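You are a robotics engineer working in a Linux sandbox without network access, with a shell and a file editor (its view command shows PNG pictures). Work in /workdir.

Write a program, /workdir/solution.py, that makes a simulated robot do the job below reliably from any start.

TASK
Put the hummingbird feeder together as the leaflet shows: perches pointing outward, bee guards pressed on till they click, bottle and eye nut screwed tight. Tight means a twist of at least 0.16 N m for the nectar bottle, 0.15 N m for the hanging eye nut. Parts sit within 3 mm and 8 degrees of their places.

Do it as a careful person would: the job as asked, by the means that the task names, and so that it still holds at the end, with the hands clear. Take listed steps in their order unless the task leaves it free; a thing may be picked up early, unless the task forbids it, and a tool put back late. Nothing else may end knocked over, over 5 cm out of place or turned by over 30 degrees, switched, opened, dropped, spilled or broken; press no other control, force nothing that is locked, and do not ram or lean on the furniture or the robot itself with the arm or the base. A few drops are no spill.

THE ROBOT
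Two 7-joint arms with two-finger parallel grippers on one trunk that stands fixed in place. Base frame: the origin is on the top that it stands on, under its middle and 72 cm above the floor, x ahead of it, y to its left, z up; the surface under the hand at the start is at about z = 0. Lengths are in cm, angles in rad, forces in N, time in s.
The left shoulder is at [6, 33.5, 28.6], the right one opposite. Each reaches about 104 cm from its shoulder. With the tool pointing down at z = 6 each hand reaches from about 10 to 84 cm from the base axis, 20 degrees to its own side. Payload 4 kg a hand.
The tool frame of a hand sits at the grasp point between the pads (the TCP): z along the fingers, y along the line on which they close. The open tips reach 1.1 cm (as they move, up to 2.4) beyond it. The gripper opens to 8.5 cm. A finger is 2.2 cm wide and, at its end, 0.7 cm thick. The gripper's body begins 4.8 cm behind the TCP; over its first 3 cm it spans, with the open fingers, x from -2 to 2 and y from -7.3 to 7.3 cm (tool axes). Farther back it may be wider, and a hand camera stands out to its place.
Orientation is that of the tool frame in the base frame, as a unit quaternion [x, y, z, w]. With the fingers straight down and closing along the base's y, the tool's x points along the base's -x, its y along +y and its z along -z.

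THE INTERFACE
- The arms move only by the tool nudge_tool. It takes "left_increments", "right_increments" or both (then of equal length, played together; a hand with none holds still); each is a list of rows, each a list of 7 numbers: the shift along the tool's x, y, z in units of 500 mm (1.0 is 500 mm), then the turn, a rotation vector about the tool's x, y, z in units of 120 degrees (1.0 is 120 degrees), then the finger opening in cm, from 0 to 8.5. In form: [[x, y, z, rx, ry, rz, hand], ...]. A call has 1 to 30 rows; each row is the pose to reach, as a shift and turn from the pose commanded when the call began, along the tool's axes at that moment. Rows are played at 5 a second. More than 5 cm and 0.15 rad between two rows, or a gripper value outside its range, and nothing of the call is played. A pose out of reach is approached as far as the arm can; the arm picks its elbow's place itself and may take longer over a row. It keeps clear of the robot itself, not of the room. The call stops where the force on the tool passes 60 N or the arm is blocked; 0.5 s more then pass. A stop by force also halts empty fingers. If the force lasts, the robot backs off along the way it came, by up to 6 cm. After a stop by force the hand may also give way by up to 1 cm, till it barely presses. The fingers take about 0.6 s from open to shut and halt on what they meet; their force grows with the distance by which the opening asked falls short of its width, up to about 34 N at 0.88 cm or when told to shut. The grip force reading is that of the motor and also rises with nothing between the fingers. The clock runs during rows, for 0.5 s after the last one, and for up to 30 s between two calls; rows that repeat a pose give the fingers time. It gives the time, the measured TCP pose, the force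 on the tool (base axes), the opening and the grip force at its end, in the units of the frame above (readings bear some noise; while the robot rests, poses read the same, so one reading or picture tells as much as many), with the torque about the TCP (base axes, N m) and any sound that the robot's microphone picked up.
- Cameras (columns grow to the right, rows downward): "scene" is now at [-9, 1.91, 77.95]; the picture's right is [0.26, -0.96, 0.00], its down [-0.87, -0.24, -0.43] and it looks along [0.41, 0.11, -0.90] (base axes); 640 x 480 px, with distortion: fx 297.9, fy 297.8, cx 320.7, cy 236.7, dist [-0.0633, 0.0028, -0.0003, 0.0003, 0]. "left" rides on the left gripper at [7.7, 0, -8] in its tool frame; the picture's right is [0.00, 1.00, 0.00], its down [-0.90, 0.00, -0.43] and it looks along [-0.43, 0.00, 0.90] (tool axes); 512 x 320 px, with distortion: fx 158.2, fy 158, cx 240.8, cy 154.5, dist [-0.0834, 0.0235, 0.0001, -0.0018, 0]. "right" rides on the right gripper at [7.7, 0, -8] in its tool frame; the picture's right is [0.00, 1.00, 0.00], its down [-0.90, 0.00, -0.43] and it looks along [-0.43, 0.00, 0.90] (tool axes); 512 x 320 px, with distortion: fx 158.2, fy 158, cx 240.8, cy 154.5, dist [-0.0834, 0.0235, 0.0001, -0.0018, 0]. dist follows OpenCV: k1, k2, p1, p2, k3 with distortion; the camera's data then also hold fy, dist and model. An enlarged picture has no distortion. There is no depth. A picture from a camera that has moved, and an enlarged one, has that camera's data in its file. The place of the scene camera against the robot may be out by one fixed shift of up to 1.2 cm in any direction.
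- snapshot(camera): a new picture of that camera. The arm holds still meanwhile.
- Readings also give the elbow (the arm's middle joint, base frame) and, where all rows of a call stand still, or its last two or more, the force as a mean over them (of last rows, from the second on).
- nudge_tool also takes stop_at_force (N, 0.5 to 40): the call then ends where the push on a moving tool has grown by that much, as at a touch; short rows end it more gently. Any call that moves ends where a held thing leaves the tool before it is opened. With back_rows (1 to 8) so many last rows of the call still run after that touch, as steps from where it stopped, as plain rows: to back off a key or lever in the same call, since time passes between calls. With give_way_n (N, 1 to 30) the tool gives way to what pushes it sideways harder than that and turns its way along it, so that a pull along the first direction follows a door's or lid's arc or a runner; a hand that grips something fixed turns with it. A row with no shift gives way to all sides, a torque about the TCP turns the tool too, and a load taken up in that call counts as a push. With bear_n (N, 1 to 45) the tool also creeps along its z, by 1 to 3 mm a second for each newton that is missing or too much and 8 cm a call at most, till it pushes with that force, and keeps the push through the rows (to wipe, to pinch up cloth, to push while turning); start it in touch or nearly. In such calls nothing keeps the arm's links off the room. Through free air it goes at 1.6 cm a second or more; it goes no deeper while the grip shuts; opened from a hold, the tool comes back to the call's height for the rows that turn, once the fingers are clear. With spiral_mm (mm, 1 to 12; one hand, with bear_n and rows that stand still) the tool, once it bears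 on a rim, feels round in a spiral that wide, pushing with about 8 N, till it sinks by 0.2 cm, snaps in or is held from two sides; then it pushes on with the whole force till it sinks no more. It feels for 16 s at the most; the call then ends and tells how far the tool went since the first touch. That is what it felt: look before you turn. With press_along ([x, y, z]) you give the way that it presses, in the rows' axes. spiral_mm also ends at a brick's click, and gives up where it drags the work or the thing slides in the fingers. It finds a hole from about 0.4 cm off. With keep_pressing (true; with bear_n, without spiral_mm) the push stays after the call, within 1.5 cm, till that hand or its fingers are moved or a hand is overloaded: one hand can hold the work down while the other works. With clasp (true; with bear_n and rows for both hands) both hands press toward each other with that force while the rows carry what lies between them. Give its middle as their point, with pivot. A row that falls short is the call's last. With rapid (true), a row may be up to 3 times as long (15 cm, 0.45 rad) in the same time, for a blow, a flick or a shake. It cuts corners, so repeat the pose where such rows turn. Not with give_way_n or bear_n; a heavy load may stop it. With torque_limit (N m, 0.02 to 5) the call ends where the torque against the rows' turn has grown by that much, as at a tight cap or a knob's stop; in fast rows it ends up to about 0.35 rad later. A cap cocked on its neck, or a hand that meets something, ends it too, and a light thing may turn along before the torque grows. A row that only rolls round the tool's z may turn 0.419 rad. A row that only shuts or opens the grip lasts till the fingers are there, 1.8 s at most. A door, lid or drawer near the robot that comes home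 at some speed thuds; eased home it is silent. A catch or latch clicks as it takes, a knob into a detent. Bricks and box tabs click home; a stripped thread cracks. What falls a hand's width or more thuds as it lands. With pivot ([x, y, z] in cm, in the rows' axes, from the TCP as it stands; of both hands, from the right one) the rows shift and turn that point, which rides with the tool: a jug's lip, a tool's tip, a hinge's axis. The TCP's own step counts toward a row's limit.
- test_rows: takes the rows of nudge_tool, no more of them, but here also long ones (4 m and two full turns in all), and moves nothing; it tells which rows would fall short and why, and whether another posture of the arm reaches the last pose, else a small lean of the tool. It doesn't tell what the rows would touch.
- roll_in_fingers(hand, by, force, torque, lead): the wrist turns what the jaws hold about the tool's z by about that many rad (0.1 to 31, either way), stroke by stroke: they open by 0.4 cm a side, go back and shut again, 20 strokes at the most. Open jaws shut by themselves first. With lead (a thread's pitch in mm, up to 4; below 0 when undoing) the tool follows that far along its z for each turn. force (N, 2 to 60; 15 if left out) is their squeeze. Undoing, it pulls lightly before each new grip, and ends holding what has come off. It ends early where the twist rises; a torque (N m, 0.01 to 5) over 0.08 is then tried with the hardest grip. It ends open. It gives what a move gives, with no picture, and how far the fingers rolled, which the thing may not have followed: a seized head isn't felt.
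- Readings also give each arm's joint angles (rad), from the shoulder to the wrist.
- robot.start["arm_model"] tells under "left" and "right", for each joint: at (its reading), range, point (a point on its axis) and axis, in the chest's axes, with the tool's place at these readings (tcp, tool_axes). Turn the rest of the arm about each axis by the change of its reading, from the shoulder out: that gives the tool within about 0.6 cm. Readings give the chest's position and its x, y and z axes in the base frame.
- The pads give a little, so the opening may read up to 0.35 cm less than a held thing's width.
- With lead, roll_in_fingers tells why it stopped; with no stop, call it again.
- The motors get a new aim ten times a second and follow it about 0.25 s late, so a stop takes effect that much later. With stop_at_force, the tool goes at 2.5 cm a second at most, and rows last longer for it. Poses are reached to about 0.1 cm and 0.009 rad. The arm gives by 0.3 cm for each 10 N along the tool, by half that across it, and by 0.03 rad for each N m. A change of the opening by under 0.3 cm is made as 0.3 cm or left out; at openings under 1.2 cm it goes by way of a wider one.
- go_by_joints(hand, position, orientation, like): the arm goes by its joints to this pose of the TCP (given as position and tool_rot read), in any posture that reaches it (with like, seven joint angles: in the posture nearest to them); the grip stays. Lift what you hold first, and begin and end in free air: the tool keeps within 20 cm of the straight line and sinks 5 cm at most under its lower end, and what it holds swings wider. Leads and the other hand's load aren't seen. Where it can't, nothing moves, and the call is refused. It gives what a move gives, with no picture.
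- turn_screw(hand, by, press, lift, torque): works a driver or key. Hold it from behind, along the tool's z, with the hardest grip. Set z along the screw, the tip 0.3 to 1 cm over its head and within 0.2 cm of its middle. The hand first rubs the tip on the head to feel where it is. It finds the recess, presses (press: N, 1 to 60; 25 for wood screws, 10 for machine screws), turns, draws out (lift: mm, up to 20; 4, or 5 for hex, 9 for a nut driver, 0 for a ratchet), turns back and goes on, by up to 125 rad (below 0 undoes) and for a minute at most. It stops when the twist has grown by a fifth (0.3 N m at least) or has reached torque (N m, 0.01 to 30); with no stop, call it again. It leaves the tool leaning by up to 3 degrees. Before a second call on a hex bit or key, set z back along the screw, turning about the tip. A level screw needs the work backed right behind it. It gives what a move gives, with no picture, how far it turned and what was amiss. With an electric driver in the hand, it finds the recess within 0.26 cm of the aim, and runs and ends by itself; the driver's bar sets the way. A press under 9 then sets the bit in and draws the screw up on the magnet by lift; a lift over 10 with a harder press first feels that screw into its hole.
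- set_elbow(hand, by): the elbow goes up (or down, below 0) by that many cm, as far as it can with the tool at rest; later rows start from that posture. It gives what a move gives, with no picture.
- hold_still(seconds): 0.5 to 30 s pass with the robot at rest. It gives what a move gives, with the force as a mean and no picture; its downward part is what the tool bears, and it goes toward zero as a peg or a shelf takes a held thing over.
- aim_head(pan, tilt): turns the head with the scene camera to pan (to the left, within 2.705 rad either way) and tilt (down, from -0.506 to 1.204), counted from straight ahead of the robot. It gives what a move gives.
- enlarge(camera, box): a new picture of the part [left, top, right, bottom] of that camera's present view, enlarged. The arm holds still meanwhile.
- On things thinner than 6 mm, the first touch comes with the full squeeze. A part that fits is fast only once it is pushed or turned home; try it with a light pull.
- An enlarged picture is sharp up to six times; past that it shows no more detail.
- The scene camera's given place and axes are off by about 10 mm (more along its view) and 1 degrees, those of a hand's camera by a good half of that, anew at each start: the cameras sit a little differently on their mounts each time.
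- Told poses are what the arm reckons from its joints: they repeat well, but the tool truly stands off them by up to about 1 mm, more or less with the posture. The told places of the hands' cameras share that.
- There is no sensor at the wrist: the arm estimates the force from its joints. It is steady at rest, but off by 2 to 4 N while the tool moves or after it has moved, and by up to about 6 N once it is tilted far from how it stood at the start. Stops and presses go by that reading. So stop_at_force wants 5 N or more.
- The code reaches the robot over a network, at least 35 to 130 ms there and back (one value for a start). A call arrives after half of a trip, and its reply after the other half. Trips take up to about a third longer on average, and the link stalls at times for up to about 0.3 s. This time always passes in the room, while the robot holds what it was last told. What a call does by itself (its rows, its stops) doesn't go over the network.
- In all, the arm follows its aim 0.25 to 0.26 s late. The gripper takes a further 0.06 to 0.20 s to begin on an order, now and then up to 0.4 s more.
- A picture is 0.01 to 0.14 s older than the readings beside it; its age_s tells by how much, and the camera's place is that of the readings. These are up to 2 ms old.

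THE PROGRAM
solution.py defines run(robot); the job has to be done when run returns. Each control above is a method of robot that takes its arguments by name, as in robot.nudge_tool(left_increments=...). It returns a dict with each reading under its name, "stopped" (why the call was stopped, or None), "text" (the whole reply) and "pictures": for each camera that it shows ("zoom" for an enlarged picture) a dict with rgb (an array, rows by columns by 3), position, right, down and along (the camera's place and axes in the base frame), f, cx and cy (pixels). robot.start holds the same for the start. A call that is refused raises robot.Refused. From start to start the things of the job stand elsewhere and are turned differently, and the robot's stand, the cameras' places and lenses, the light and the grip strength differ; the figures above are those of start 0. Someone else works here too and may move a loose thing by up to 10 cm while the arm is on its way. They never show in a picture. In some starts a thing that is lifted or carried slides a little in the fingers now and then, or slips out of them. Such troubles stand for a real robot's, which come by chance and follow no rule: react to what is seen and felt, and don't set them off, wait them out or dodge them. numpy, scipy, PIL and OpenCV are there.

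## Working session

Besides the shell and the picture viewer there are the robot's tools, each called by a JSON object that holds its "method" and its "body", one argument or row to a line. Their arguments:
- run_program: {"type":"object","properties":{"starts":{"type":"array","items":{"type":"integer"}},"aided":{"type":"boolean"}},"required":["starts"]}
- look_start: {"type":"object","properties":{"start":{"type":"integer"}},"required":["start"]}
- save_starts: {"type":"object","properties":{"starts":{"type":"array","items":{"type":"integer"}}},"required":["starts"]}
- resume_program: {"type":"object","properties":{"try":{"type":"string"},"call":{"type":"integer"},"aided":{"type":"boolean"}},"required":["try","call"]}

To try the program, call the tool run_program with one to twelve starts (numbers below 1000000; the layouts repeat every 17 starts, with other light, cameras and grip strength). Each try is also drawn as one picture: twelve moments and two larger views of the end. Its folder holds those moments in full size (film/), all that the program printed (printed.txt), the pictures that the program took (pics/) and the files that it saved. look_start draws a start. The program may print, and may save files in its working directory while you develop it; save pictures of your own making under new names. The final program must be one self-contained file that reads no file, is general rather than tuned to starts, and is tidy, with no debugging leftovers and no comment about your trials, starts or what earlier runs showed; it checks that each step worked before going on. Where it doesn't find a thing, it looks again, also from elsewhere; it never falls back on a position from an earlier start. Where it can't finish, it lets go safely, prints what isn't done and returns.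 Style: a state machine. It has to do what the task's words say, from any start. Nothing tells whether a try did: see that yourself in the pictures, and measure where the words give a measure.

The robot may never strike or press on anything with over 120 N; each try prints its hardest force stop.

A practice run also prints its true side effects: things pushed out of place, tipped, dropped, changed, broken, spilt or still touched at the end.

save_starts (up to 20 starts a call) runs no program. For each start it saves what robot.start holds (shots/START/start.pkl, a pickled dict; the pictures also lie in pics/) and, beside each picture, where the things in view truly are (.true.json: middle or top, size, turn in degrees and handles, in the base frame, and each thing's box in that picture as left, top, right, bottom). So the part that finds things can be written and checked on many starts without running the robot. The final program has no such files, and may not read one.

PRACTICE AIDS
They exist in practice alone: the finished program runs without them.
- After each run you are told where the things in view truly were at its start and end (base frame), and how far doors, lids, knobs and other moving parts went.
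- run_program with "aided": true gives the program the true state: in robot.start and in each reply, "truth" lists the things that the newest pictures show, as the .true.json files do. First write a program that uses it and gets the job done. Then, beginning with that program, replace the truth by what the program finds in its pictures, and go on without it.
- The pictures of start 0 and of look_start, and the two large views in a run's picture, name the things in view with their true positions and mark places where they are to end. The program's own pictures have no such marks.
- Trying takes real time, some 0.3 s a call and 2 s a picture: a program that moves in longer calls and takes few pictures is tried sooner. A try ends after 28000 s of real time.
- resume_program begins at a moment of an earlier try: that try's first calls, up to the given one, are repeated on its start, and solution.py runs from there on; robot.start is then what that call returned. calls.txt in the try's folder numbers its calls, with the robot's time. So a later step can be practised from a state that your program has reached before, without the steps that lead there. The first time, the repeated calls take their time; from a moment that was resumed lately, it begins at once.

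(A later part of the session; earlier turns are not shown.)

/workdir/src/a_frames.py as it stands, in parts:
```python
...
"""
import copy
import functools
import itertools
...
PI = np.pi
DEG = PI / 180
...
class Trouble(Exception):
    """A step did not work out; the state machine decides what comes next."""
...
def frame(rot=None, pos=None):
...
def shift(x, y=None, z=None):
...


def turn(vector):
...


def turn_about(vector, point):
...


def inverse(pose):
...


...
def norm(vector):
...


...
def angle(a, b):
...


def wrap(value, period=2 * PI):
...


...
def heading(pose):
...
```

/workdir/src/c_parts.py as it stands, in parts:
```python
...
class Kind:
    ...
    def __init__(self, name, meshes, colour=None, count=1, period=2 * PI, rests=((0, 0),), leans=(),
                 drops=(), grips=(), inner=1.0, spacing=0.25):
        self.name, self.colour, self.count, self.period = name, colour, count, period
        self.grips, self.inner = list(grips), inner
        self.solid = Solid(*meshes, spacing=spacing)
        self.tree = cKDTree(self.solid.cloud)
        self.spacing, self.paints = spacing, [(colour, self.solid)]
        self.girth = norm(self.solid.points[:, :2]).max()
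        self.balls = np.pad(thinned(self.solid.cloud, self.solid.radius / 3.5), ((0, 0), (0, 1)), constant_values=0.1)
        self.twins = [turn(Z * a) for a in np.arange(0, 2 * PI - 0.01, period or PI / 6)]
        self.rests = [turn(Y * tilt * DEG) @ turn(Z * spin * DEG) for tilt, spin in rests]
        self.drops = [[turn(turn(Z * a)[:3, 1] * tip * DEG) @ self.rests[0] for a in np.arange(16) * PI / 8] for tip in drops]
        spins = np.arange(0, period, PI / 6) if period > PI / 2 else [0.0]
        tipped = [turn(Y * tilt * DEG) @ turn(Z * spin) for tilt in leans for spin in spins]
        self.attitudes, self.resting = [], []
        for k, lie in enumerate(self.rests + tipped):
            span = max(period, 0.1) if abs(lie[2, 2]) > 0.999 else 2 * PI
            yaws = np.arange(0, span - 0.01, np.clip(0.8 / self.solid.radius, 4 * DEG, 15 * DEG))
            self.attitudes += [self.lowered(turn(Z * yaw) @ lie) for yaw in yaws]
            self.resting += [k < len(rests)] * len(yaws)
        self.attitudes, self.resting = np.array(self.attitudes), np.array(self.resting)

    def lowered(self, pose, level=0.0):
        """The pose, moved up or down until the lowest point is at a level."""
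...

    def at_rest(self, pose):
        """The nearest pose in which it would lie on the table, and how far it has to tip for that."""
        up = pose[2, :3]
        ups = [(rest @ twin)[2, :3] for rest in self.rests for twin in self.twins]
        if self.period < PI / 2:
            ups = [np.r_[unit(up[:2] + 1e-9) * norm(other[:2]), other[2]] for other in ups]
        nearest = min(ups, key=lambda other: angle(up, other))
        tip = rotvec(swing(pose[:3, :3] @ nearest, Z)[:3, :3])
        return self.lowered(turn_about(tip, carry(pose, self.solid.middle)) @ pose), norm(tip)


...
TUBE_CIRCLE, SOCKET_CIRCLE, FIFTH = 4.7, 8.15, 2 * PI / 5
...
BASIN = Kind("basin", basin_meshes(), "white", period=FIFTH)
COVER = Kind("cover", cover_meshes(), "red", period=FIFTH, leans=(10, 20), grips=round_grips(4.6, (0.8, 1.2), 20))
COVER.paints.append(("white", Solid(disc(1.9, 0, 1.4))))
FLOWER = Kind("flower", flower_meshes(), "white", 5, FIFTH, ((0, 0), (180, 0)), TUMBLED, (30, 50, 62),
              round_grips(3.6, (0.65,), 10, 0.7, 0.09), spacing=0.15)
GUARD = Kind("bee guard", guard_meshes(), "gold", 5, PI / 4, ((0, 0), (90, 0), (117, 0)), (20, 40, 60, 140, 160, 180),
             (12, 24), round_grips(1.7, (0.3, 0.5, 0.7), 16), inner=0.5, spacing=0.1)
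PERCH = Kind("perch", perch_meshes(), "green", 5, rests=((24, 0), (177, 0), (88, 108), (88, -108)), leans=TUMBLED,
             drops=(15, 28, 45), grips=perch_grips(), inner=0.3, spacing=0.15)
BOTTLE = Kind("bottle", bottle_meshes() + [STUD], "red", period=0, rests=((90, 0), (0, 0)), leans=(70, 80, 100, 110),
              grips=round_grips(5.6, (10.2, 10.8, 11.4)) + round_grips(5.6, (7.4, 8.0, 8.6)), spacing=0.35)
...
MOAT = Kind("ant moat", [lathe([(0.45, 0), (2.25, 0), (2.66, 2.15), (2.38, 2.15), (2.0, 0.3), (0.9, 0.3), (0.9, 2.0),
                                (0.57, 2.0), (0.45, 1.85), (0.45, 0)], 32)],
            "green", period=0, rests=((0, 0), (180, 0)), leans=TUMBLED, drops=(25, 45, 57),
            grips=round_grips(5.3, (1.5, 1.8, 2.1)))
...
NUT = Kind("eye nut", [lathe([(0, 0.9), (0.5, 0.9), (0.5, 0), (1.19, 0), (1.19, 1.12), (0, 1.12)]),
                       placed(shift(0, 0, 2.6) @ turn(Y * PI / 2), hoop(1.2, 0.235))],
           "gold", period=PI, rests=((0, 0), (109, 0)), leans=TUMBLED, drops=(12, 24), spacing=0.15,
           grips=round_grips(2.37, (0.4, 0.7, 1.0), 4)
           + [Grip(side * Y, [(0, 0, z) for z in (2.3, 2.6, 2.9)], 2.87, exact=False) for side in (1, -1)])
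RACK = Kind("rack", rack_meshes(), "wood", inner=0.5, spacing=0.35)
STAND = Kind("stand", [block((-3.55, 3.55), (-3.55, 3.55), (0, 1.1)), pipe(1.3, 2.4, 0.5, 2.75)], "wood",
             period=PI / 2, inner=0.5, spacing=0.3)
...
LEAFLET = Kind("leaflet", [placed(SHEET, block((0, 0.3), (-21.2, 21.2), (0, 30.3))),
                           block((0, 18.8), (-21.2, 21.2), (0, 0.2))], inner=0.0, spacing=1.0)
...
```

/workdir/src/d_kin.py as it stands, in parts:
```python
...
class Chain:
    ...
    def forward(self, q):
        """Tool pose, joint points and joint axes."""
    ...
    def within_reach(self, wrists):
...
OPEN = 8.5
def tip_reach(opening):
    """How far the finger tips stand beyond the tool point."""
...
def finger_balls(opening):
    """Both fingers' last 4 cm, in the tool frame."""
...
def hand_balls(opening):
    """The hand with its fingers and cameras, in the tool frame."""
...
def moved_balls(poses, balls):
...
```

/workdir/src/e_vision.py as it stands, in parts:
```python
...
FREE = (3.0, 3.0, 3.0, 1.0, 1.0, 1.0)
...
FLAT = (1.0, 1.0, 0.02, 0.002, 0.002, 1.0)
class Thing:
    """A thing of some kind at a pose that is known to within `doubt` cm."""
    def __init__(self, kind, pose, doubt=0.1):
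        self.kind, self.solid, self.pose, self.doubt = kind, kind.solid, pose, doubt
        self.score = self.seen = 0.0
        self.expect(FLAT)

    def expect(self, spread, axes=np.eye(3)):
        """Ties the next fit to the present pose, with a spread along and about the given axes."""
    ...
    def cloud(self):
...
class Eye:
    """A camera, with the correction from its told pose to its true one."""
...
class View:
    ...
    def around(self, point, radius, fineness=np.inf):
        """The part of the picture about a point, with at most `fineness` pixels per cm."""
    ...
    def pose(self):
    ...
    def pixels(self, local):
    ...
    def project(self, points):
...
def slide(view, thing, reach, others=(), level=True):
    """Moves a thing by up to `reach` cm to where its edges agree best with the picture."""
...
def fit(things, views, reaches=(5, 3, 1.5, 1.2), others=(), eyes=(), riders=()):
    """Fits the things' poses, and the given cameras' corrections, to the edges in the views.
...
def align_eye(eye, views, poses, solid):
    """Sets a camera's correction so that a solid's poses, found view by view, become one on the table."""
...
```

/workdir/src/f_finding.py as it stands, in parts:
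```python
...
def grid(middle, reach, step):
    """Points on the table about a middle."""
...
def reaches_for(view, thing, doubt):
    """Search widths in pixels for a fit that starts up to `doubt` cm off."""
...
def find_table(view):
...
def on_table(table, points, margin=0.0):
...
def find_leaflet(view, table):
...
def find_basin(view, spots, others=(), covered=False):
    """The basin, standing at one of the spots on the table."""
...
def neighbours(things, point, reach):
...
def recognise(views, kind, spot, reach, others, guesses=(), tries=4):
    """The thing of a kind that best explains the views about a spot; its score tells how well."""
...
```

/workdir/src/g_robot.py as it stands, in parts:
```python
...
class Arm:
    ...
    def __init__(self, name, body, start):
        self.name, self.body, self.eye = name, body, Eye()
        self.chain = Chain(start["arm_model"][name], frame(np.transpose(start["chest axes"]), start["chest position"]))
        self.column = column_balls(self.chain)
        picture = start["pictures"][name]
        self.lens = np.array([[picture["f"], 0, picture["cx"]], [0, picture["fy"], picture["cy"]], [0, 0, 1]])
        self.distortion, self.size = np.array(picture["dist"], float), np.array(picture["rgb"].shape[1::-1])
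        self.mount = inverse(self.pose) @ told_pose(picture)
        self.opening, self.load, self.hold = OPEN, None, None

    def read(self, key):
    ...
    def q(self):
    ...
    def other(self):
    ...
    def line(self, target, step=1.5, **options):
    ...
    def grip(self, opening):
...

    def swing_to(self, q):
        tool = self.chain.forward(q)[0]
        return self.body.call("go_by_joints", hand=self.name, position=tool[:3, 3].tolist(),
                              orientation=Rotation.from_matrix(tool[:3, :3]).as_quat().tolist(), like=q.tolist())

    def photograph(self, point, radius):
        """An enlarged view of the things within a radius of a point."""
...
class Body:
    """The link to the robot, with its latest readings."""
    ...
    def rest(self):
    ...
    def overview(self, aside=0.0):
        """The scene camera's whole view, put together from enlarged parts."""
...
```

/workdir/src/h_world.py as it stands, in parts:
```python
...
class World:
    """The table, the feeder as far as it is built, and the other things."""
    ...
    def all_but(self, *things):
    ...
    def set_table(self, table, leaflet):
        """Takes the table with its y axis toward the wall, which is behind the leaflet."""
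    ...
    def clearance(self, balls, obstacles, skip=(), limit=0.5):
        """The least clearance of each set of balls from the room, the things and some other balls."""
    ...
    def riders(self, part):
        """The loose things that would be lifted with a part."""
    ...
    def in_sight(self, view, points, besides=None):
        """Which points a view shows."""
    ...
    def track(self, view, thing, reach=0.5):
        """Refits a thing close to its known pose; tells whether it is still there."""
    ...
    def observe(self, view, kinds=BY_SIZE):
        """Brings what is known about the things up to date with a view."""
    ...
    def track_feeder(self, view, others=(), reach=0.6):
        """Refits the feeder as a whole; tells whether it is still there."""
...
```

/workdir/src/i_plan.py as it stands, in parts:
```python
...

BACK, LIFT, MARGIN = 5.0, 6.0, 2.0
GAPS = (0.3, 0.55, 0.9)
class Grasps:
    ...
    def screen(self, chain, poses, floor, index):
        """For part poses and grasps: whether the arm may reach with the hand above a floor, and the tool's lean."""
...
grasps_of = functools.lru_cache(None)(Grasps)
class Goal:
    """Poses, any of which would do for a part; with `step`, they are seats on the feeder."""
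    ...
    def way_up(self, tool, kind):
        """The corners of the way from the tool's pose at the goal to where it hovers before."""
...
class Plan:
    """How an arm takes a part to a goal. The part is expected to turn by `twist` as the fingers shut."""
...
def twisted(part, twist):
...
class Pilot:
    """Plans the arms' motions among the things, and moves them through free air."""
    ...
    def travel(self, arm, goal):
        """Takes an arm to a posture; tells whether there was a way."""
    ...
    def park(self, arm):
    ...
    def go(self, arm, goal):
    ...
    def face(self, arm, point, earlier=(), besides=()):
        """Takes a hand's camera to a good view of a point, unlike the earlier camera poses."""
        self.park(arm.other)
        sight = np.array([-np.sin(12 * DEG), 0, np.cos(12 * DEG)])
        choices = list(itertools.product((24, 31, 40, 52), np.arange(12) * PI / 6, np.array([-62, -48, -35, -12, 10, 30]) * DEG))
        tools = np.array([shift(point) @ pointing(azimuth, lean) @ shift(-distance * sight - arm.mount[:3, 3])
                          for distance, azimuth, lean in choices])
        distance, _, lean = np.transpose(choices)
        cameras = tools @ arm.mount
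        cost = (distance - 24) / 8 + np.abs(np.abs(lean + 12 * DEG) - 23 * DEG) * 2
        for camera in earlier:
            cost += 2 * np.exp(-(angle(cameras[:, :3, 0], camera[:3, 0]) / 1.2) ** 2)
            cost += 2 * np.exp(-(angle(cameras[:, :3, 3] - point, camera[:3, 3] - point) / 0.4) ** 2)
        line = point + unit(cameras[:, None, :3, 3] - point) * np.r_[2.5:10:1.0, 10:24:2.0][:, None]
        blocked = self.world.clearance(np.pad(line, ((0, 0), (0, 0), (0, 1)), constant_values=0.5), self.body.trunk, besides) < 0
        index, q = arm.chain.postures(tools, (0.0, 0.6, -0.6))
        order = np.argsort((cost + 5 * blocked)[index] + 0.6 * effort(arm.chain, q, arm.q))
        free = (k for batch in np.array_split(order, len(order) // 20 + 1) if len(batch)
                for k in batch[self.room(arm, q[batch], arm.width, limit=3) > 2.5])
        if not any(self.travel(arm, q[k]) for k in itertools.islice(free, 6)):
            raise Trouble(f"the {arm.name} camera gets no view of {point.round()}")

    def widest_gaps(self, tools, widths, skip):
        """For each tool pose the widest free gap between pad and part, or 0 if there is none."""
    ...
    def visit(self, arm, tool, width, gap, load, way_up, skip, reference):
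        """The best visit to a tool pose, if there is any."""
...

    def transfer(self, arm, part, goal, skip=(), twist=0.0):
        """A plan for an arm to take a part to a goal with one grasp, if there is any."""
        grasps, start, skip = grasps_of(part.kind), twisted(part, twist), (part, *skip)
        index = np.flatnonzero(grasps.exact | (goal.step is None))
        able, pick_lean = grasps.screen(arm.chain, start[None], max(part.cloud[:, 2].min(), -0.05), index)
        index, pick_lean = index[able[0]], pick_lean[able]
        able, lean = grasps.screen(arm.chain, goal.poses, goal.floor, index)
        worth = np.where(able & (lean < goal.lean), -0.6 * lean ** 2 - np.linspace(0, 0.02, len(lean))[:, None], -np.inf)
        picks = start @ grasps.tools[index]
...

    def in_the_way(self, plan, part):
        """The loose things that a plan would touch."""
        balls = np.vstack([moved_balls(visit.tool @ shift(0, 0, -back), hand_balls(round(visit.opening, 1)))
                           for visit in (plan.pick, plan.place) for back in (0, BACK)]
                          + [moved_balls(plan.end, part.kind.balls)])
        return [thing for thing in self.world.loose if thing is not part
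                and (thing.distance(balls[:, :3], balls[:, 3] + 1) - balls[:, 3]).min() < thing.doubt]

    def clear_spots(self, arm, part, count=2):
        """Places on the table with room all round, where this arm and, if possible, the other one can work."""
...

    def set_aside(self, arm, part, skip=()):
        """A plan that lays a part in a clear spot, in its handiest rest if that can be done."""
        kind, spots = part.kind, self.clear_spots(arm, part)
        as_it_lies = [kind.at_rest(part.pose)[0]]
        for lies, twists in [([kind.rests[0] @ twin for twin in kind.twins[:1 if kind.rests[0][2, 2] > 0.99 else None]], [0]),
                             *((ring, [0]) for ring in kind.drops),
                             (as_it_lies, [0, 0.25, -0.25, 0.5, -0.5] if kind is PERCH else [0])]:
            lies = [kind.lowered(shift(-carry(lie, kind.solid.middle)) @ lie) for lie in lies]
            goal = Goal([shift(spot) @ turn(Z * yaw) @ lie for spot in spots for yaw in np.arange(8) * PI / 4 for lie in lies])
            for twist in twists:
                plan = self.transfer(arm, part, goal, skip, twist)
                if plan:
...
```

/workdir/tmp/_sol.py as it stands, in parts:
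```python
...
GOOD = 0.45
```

```bash
cd /workdir; python - <<'E'
def sub(f,a,b,n=1):
    s=open(f).read(); assert s.count(a)>=1,(f,a); open(f,'w').write(s.replace(a,b,n))
f='src/c_parts.py'
sub(f,'''        self.drops = [[turn(turn(Z * a)[:3, 1] * tip * DEG) @ self.rests[0] for a in np.arange(16) * PI / 8] for tip in drops]
''','''        self.drops = [[turn(turn(Z * a)[:3, 1] * tip * DEG) @ self.rests[0] for a in np.arange(16 if tip else 1) * PI / 8]
                      for tip in drops]
''')
sub(f,'(30, 50, 62)','(0, 30, 50, 62)'); sub(f,'             (12, 24), round','             (0, 12, 24), round'); sub(f,'drops=(15, 28, 45)','drops=(0, 15, 28, 45)')
sub(f,'drops=(25, 45, 57)','drops=(0, 25, 45, 57)'); sub(f,'drops=(12, 24)','drops=(0, 12, 24)')
sub(f,'''    def at_rest(self''','''    def twin_near(self, pose, other):
        """Of the poses that look like the given one, the nearest to another."""
        rot = pose[:3, :3].T @ other[:3, :3]
        spin = np.arctan2(rot[1, 0] - rot[0, 1], rot[0, 0] + rot[1, 1])
        return pose @ turn(Z * (spin - wrap(spin, self.period) if self.period else spin))

    def at_rest(self''')
f='src/i_plan.py'
s=open(f).read()
a=s.index('    def transfer('); b=s.index('    def in_the_way')
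s=s[:a]+'''    def placing(self, arm, kind, grasp, width, goal, skip, reference):
        """The best visit that takes a part in a given grasp to a goal, if there is any."""
        tools = goal.poses @ grasp
        lean = angle(tools[:, :3, 2], -Z)
        able = (lean < goal.lean) & arm.chain.within_reach(tools[:, :3, 3] - arm.chain.hand * tools[:, :3, 2])
        cost = lean ** 2 + 0.05 * angle(tools[:, :3, 0], arm.chain.forward(reference)[0][:3, 0])
        tools = tools[able][np.argsort(cost[able])[:32]]
        gaps, load = self.widest_gaps(tools, np.full(len(tools), width), skip), moved_balls(inverse(grasp), kind.balls)
        visits = (self.visit(arm, tools[k], width, gaps[k], load, goal.way_up(tools[k], kind), skip, reference)
                  for k in np.flatnonzero(gaps)[:5])
        return next(filter(None, visits), None)

    def transfer(self, arm, part, goal, skip=(), twist=0.0):
        """A plan for an arm to take a part to a goal with one grasp, if there is any."""
        kind, start, skip = part.kind, twisted(part, twist), (part, *skip)
        spin = turn(Z * np.arctan2(start[2, 1], start[2, 0]) * (kind.period < FIFTH and abs(start[2, 2]) < 0.95))
        grasps = grasps_of(kind)
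        index = np.flatnonzero(grasps.exact | (goal.step is None))
        able, lean = grasps.screen(arm.chain, (start @ spin)[None], max(part.cloud[:, 2].min(), -0.05), index)
        index = index[able[0]]
        score = grasps.quality[index] + 0.1 * grasps.exact[index] - 0.4 * lean[able] ** 2
        able, lean = grasps.screen(arm.chain, goal.poses @ spin, goal.floor, index)
        picks = start @ spin @ grasps.tools[index]
        score += np.where(able & (lean < goal.lean), -0.6 * lean ** 2, -np.inf).max(axis=0)
        score += self.random.uniform(0, 0.02, len(index)) - 0.02 * angle(picks[:, :3, 0], arm.pose[:3, 0])
        order = np.argsort(-score)[:min(np.isfinite(score).sum(), 3000)]
        widths, families, failures = grasps.widths[index], grasps.families[index], collections.Counter()
        for batch in np.array_split(order, len(order) // 150 + 1):
            gaps = self.widest_gaps(picks[batch], widths[batch], skip)
            for k, gap in sorted(zip(batch, gaps), key=lambda pair: -score[pair[0]] - 0.3 * pair[1]):
                if gap < GAPS[-1 if twist else 0] or failures[families[k]] >= 10 or len(failures) > 40:
                    continue
                grasp = spin @ grasps.tools[index[k]]
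                load = moved_balls(inverse(grasp), kind.balls)
                pick = self.visit(arm, picks[k], widths[k], gap, load, [shift(Z * LIFT) @ picks[k]], skip, arm.q)
                place = pick and self.placing(arm, kind, grasp, widths[k], goal, skip, pick.raised)
                if place:
                    return Plan(arm, grasp, widths[k], twist, goal, pick, place)
                failures[families[k]] += 2 if pick else 5
        return None

'''+s[b:]
a=s.index('    def set_aside(')
s=s[:a]+'''    def resting_places(self, arm, part):
        """Goals that lay a part in a clear spot: in its handiest rest, tipped from that more and more, or as it is."""
        kind, spots = part.kind, self.clear_spots(arm, part)
        for lies in (*kind.drops, [kind.at_rest(part.pose)[0]]):
            lies = [kind.lowered(shift(-carry(lie, kind.solid.middle)) @ lie) for lie in lies]
            yield Goal([shift(spot) @ turn(Z * yaw) @ lie for spot in spots for yaw in np.arange(8) * PI / 4 for lie in lies])

    def set_aside(self, arms, part, skip=()):
        """A plan that lays a part in a clear spot, the handiest way up that can be had."""
        goals = [list(self.resting_places(arm, part)) for arm in arms]
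        tries = [(arm, goal, 0) for rank in zip(*goals) for arm, goal in zip(arms, rank)]
        tries += [(arm, own[-1], twist) for twist in (0.25, -0.25, 0.5, -0.5) for arm, own in zip(arms, goals) if part.kind is PERCH]
        return next(filter(None, (self.transfer(arm, part, goal, skip, twist) for arm, goal, twist in tries)), None)
'''
open(f,'w').write(s)
sub('src/a_frames.py','import copy\n','import collections\nimport copy\n')
E
cat > src/j_job.py <<'E'


# ---------------------------------------------------------------- the job

class Step:
    """A step of the leaflet: the parts' seats in the basin's frame, and how the parts go in.

    entry: how far above its seat a part meets the feeder; lean: how far the tool may lean there.
    """

    def __init__(self, kind, circle, height, entry, lean, press=0.0, twist=0.0):
        self.kind, self.entry, self.lean, self.press, self.twist = kind, entry, lean * DEG, press, twist
        self.seats = [turn(Z * k * FIFTH) @ shift(circle, 0, height) for k in range(kind.count)]


STEPS = (Step(COVER, 0, 2.0, 2.1, 52),
         Step(FLOWER, TUBE_CIRCLE, 2.35, 1.75, 42),
         Step(GUARD, TUBE_CIRCLE, 3.25, 0.85, 52, press=25),
         Step(PERCH, SOCKET_CIRCLE, 1.8, 1.3, 40, press=15),
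         Step(BOTTLE, 0, 2.0, 1.4, 62, twist=0.16),
         Step(MOAT, 0, 15.35, 3.0, 45),
         Step(NUT, 0, 17.35, 1.0, 12, twist=0.15))


class Job:
    """The state machine. Each state is a method that returns the next one, or None at the end."""

    def __init__(self, robot):
        self.body, self.world = Body(robot), World()
        self.pilot = Pilot(self.body, self.world)
        self.todo = [(step, seat) for step in STEPS for seat in step.seats]
        self.part = self.plan = self.overview = None
        self.errand, self.troubles, self.attempts = False, 0, 0
        self.looks = collections.defaultdict(list)

    def run(self, state):
        while state:
            try:
                state = state()
            except Trouble as trouble:
                print("Trouble:", trouble)
                self.troubles += 1
                state = self.recover if self.troubles < 12 else self.give_up

    @property
    def step(self):
        return self.todo[0][0]

    def seats(self):
        """The empty seats of the present step, in the base frame."""
        return [self.world.basin.pose @ seat for step, seat in self.todo if step is self.step]

    def arms_for(self, *points):
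        """The arms, the one that works more easily at the points first."""
        def strain(arm):
            distances = np.array([norm((point - arm.chain.shoulder)[:2]) for point in points])
            return np.sum(np.maximum(np.abs(distances - 49) - 19, 0)) + 0.05 * distances.sum() + 3 * arm.parked

        return sorted(self.body.arms, key=strain)

    def face(self, point, arms, earlier=(), besides=()):
        """Takes the first of the arms that can do so to a view of a point, and returns it."""
        for arm in arms:
            if self.pilot.face(arm, point, earlier, besides):
                return arm
        raise Trouble(f"no camera gets a view of {point.round()}")

    # ------------------------------------------------------------ getting to know the table

    def survey(self):
        """Finds the table, the leaflet, the basin and other large things with the scene camera."""
        for arm in self.body.arms:
            self.pilot.park(arm)
        view = self.overview = self.body.overview(0.3 * np.sin(2 * self.troubles))
        table = find_table(view)
        leaflet = table and find_leaflet(view, table)
        if not leaflet:
            raise Trouble("the table or the leaflet is not in view")
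        spots = grid(table.middle, 76, 0.7)
        basin = find_basin(view, spots[on_table(table, spots, 6)], [leaflet])
        if not basin or basin.score < 0.3:
            raise Trouble("the basin is not in view")
        self.world.feeder, self.world.things = [basin], []
        self.world.set_table(table, leaflet)
        self.world.observe(view, (COVER, BOTTLE, RACK, STAND, MOAT))
        for thing in self.world.all_but():
            thing.doubt = 3.0
        return self.calibrate

    def calibrate(self):
        """Learns how each hand's camera truly sits, from views of the basin."""
        basin, marks = self.world.basin, {thing: thing.middle for thing in self.world.all_but()}
        for arm in self.arms_for(basin.middle)[::-1]:
            views, poses, arm.eye = [], [], Eye()
            for _ in range(4):
                self.face(basin.middle, [arm], [view.pose for view in views], [basin])
                self.body.rest()
                views.append(arm.photograph(basin.middle, 12.5))
                found = find_basin(views[-1], grid(basin.middle, 6, 0.4))
                if not found:
                    raise Trouble("the basin is no longer where it was")
                fit([found.expect(FREE)], views[-1:], (5, 3, 2, 1.2))
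                poses.append(BASIN.twin_near(found.pose, basin.pose))
                basin.pose = shift(*found.middle[:2], 0) @ turn(Z * heading(poses[-1]))
            basin.pose = align_eye(arm.eye, views, poses, BASIN.solid)
            fit([basin.expect(FLAT)], views, (4, 2, 1.2), eyes=[arm.eye])
            if basin.score < 0.35:
                raise Trouble("the views of the basin do not agree")
        basin.doubt = 0.1
        for thing in [thing for thing in self.world.things if thing.kind in (COVER, RACK, STAND, MOAT)]:
            if thing.doubt > 1:
                arm = self.face(thing.middle, self.arms_for(thing.middle), besides=[thing])
                self.world.observe(arm.photograph(thing.middle, max(thing.solid.radius + 3, 11)), (COVER, BOTTLE, RACK, STAND, MOAT))
        pairs = [(self.overview.project(mark), thing.middle) for thing, mark in marks.items()
                 if thing.doubt < 1 and thing in self.world.all_but()]
        aim_eye(self.overview, *map(np.array, zip(*pairs)))
        return self.take_stock

    def take_stock(self):
        """Finds the loose parts in the scene camera's view, now that the hands have shown how it sits."""
        view, self.overview = self.overview, None
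        table = find_table(view)
        self.world.set_table(table, find_leaflet(view, table) or self.world.of(LEAFLET)[0])
        self.world.of(LEAFLET)[0].doubt = 1.0
        self.world.things = [thing for thing in self.world.things if thing.doubt < 2 or thing.kind in FURNITURE]
        self.world.observe(view)
        cells = grid(table.middle, 76, 4)
        self.world.cells = cells[on_table(table, cells, 2)] + 0.5 * Z
        self.world.visits = 0.5 * self.world.in_sight(view, self.world.cells)
        return self.choose

    # ------------------------------------------------------------ one part after the other

    def choose(self):
        """Picks the next part to work on."""
        if not self.todo:
            return self.finish
        self.attempts += 1
        if self.attempts > 60:
            return self.give_up
        known = self.world.of(self.step.kind)
        if not known:
            return self.search
        self.part = min(known, key=lambda part: 15 * part.failures + 0.2 * norm(part.middle - self.world.basin.middle)
                        + 4 * self.arms_for(part.middle, self.world.basin.middle)[0].parked - 10 * (part is self.part))
        self.errand = False
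        return self.look

    def search(self):
        """Looks for a missing part: at patches of its colour first, then wherever the hands have looked least."""
        world, kind = self.world, self.step.kind
        hints = [(len(self.looks[tuple(np.rint(spot[:2] / 8))]), k) for k, (hinted, spot) in enumerate(world.hints)
                 if hinted.colour == kind.colour]
        if hints and min(hints)[0] <= world.visits.min() + 1:
            spot, radius = world.hints.pop(min(hints)[1])[1], 8
        else:
            closeness = np.exp(-(cdist(world.cells, world.cells) / 9) ** 2)
            spot, radius = world.cells[np.argmax(closeness @ 0.1 ** world.visits)], 13
            world.visits[norm(world.cells - spot) < 7] += 0.3
        earlier = self.looks[tuple(np.rint(spot[:2] / 8))]
        view = self.face(spot, self.arms_for(spot), earlier).photograph(spot, radius)
        earlier.append(view.pose)
        world.observe(view)
        return self.choose

    def look(self):
        """Has a close look at the part and its neighbours."""
        part, world = self.part, self.world
        earlier = self.looks[tuple(np.rint(part.middle[:2] / 8))]
        arm = self.face(part.middle, self.arms_for(part.middle, world.basin.middle), earlier * bool(part.failures), [part])
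        view = arm.photograph(part.middle, max(10, part.solid.radius + 4))
        earlier.append(view.pose)
        part.doubt = max(part.doubt, 0.4)
        world.observe(view)
        if part not in world.things:
            return self.choose
        if part.solid.radius < 4:
            view = arm.photograph(part.middle, part.solid.radius + 2)
            found = recognise([view], part.kind, part.middle, 0.5, world.all_but(part), [part.pose], 5)
            if found.score < GOOD:
                world.things.remove(part)
                world.hints.append((part.kind, part.middle))
                return self.choose
            part.pose, part.score, part.doubt = found.pose, found.score, 0.15
        return self.make_plan

    def make_plan(self):
        """Plans to take the part to its seat; failing that, to clear the way or to lay it down more handily."""
        part, pilot = self.part, self.pilot
        arms = self.arms_for(part.middle, self.world.basin.middle)
        goal = Goal([seat @ twin for seat in self.seats() for twin in part.kind.twins], self.step)

        def seat(skip=()):
            return None if self.errand else next(filter(None, (pilot.transfer(arm, part, goal, skip) for arm in arms)), None)

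        blockers = self.world.riders(part)
        for attempt in (seat, functools.partial(pilot.set_aside, arms, part)):
            if not blockers:
                self.plan = attempt()
                if self.plan:
                    return self.pick
                bold = attempt(self.world.loose)
                blockers = pilot.in_the_way(bold, part) if bold else []
        part.failures += 1
        if not blockers or part.failures > 6:
            return self.choose
        self.part = min(blockers, key=lambda thing: thing.failures)
        self.errand = self.part.kind is not self.step.kind
        return self.look

    def pick(self):
        """Goes to the part, makes sure that it is still there, grips it and lifts it."""
        part, plan, arm = self.part, self.plan, self.plan.arm
        arm.grip(plan.pick.opening)
        self.pilot.go(arm, plan.pick.backed)
        self.body.rest()
        planned = part.pose
        if not self.world.track(arm.photograph(part.middle, part.solid.radius + 1), part):
            part.failures += 1
            return self.look
        if np.greater(gap(planned, part.pose), (0.45, 0.2)).any():
            part.failures += 1
            return self.make_plan if part.failures < 6 else self.choose
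        tool = twisted(part, plan.twist) @ plan.grasp
        tips = moved_balls(tool, finger_balls(plan.width))
        tool = shift(Z * max(0.0, part.cloud[:, 2].min() + 0.1 - (tips[:, 2] - tips[:, 3]).min())) @ tool
        arm.line(tool @ shift(0, 0, -2.5))
        if arm.line(tool, 0.3, stop_at_force=9)["stopped"]:
            arm.line(tool @ shift(0, 0, -BACK))
            raise Trouble(f"the fingers met something on the way to the {part.kind.name}")
        arm.grip(plan.width - 1.1 if plan.width > 2.4 else 0)
        if not plan.width - 0.55 < arm.width < plan.width + 0.4:
            arm.grip(plan.pick.opening)
            arm.line(tool @ shift(0, 0, -BACK))
            raise Trouble(f"the grip on the {part.kind.name} is not as planned")
        self.world.things.remove(part)
        arm.take(part, inverse(arm.pose) @ twisted(part, plan.twist))
        arm.line(shift(Z * LIFT) @ arm.pose)
        return self.carry

    def carry(self):
        """Takes the part to where it hovers near its goal, and measures how it sits in the fingers."""
        part, plan, arm = self.part, self.plan, self.plan.arm
        arm.check_load()
        self.pilot.go(arm, plan.place.raised)
        self.body.rest()
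        arm.check_load()
        arm.measure_load(self.world.all_but())
        return self.insert if plan.goal.step else self.set_down

    def set_down(self):
        """Lowers the part onto the table and lets go."""
        part, plan, arm = self.part, self.plan, self.plan.arm
        tool = part.kind.lowered(plan.end) @ inverse(arm.hold)
        if self.world.clearance(moved_balls(tool, hand_balls(arm.width)), self.body.trunk) < -0.05:
            tool = plan.place.tool
        tips = moved_balls(tool, finger_balls(arm.width))
        height = min(carry(tool @ arm.hold, part.solid.points)[:, 2].min(), (tips[:, 2] - tips[:, 3]).min())
        arm.line(shift(Z * (1 - height)) @ tool)
        arm.line(shift(Z * (-0.02 - height)) @ tool, 0.2, stop_at_force=7)
        arm.release(plan.place.opening)
        part.pose, part.doubt, part.failures = part.kind.at_rest(part.pose)[0], 1.0, 0
        self.world.things.append(part)
        return self.choose

    def insert(self):
        """Lines the part up with its seat, lowers it, and presses it home if it needs that."""
        part, plan, arm, step = self.part, self.plan, self.plan.arm, self.step
        middle = (plan.end[:3, 3] + self.world.basin.middle) / 2
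        if not self.world.track_feeder(arm.photograph(middle, 10.5), [part]):
            raise Trouble("the feeder is not where it was")
        seat = min(self.seats(), key=lambda seat: norm(seat[:3, 3] - plan.end[:3, 3]))
        seat = part.kind.twin_near(seat, plan.end)
        tool = seat @ inverse(arm.hold)
        arm.line(shift(Z * (step.entry + 2.5)) @ tool)
        arm.line(shift(Z * (step.entry + 0.4)) @ tool, 1.0)
        arm.line(shift(Z * -0.1) @ tool, 0.15, stop_at_force=8)
        short = arm.pose[2, 3] - tool[2, 3]
        if step.press:
            self.press(arm, tool)
        arm.release(plan.place.opening)
        part.pose = seat
        return self.verify

    def verify(self):
        """Checks that the part sits on its seat."""
        part, arm, world = self.part, self.plan.arm, self.world
        self.todo.pop(int(np.argmin([norm(seat[:3, 3] - part.pose[:3, 3]) for seat in self.seats()])))
        world.feeder.append(part)
        self.body.rest()
        world.track_feeder(arm.photograph((part.middle + world.basin.middle) / 2, 10))
        part.doubt, self.attempts = 0.1, 0
        return self.choose

    def recover(self):
        if self.part:
            self.part.failures += 1
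        return self.give_up

    def finish(self):
        for arm in self.body.arms:
            self.pilot.park(arm)

    def give_up(self):
        print("Not done:", ", ".join(step.kind.name for step, _ in self.todo))


def run(robot):
    job = Job(robot)
    job.run(job.survey)
E
python - <<'E'
def sub(f,a,b,n=1):
    s=open(f).read(); assert s.count(a)>=1,(f,a); open(f,'w').write(s.replace(a,b,n))
sub('src/e_vision.py','self.score = self.seen = 0.0','self.score, self.seen, self.failures = 0.0, 0.0, 0')
sub('src/i_plan.py','''        if not any(self.travel(arm, q[k]) for k in itertools.islice(free, 6)):
            raise Trouble(f"the {arm.name} camera gets no view of {point.round()}")
''','''        return any(self.travel(arm, q[k]) for k in itertools.islice(free, 6))
''')
sub('src/i_plan.py','unlike the earlier camera poses."""','unlike the earlier camera poses; tells if it did."""')
sub('src/g_robot.py','''    def swing_to(self''','''    def take(self, part, hold):
        """Notes a part as held, at a pose in the tool frame."""
        self.load, self.hold, self.held_width = part, hold, self.width

    def check_load(self):
        if self.width < self.held_width - 0.35:
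            raise Trouble(f"the {self.load.kind.name} slipped out")

    def measure_load(self, others):
        """Finds out from a picture how the load sits in the fingers."""
        load = self.load
        view = self.photograph(carry(self.pose @ self.hold, load.solid.middle), load.solid.radius + 0.8)
        tool, tried = load.pose @ inverse(self.hold), []
        view = view.around(load.middle, load.solid.radius + 1.5, 60 / load.solid.radius + 20)
        for swivel in (0, 0.3, -0.3, 0.6, -0.6):
            trial = Thing(load.kind, tool @ turn_about(Y * swivel, Z * (tip_reach(self.width) - 0.4)) @ self.hold)
            slide(view, trial, 0.6, others, level=False)
            fit([trial.expect(HELD, tool[:3, :3])], [view], reaches_for(view, trial, 0.15), others)
            tried.append(trial)
            if trial.score > 0.62:
                break
        best = max(tried, key=lambda trial: trial.score)
        if best.score < 0.35:
            raise Trouble(f"the {load.kind.name} is not to be seen in the fingers")
        load.pose, load.score, self.hold = best.pose, best.score, inverse(tool) @ best.pose

    def release(self, opening):
        """Lets go of the load and backs off."""
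        self.load.pose = self.pose @ self.hold
        self.load = None
        self.grip(opening)
        self.line(self.pose @ shift(0, 0, -BACK), 1.0)

    def swing_to(self''')
sub('src/g_robot.py','self.opening, self.load, self.hold = OPEN, None, None','self.opening, self.load, self.hold, self.held_width = OPEN, None, None, 0.0')
sub('src/g_robot.py','PARK = ','BACK = 5.0\nPARK = ')
sub('src/i_plan.py','BACK, LIFT, MARGIN = 5.0, 6.0, 2.0','LIFT, MARGIN = 6.0, 2.0')
sub('src/e_vision.py','LEVEL = ','HELD = (0.2, 0.2, 0.15, 0.05, 0.15, 0.05)\nLEVEL = ')
open('src/e_vision.py','a').write('''

def aim_eye(view, pixels, points):
    """Sets a view's camera correction so that known points appear at their pixels."""
    def misses(values):
        view.eye.fix = shift(values[:3]) @ turn(values[3:])
        return np.r_[np.ravel(view.project(points) - pixels) / 1.5, values / view.eye.spread]

    misses(least_squares(misses, np.zeros(6), loss="cauchy", f_scale=3.0, x_scale=view.eye.spread).x)
''')
E
```

```text
(no output)
```

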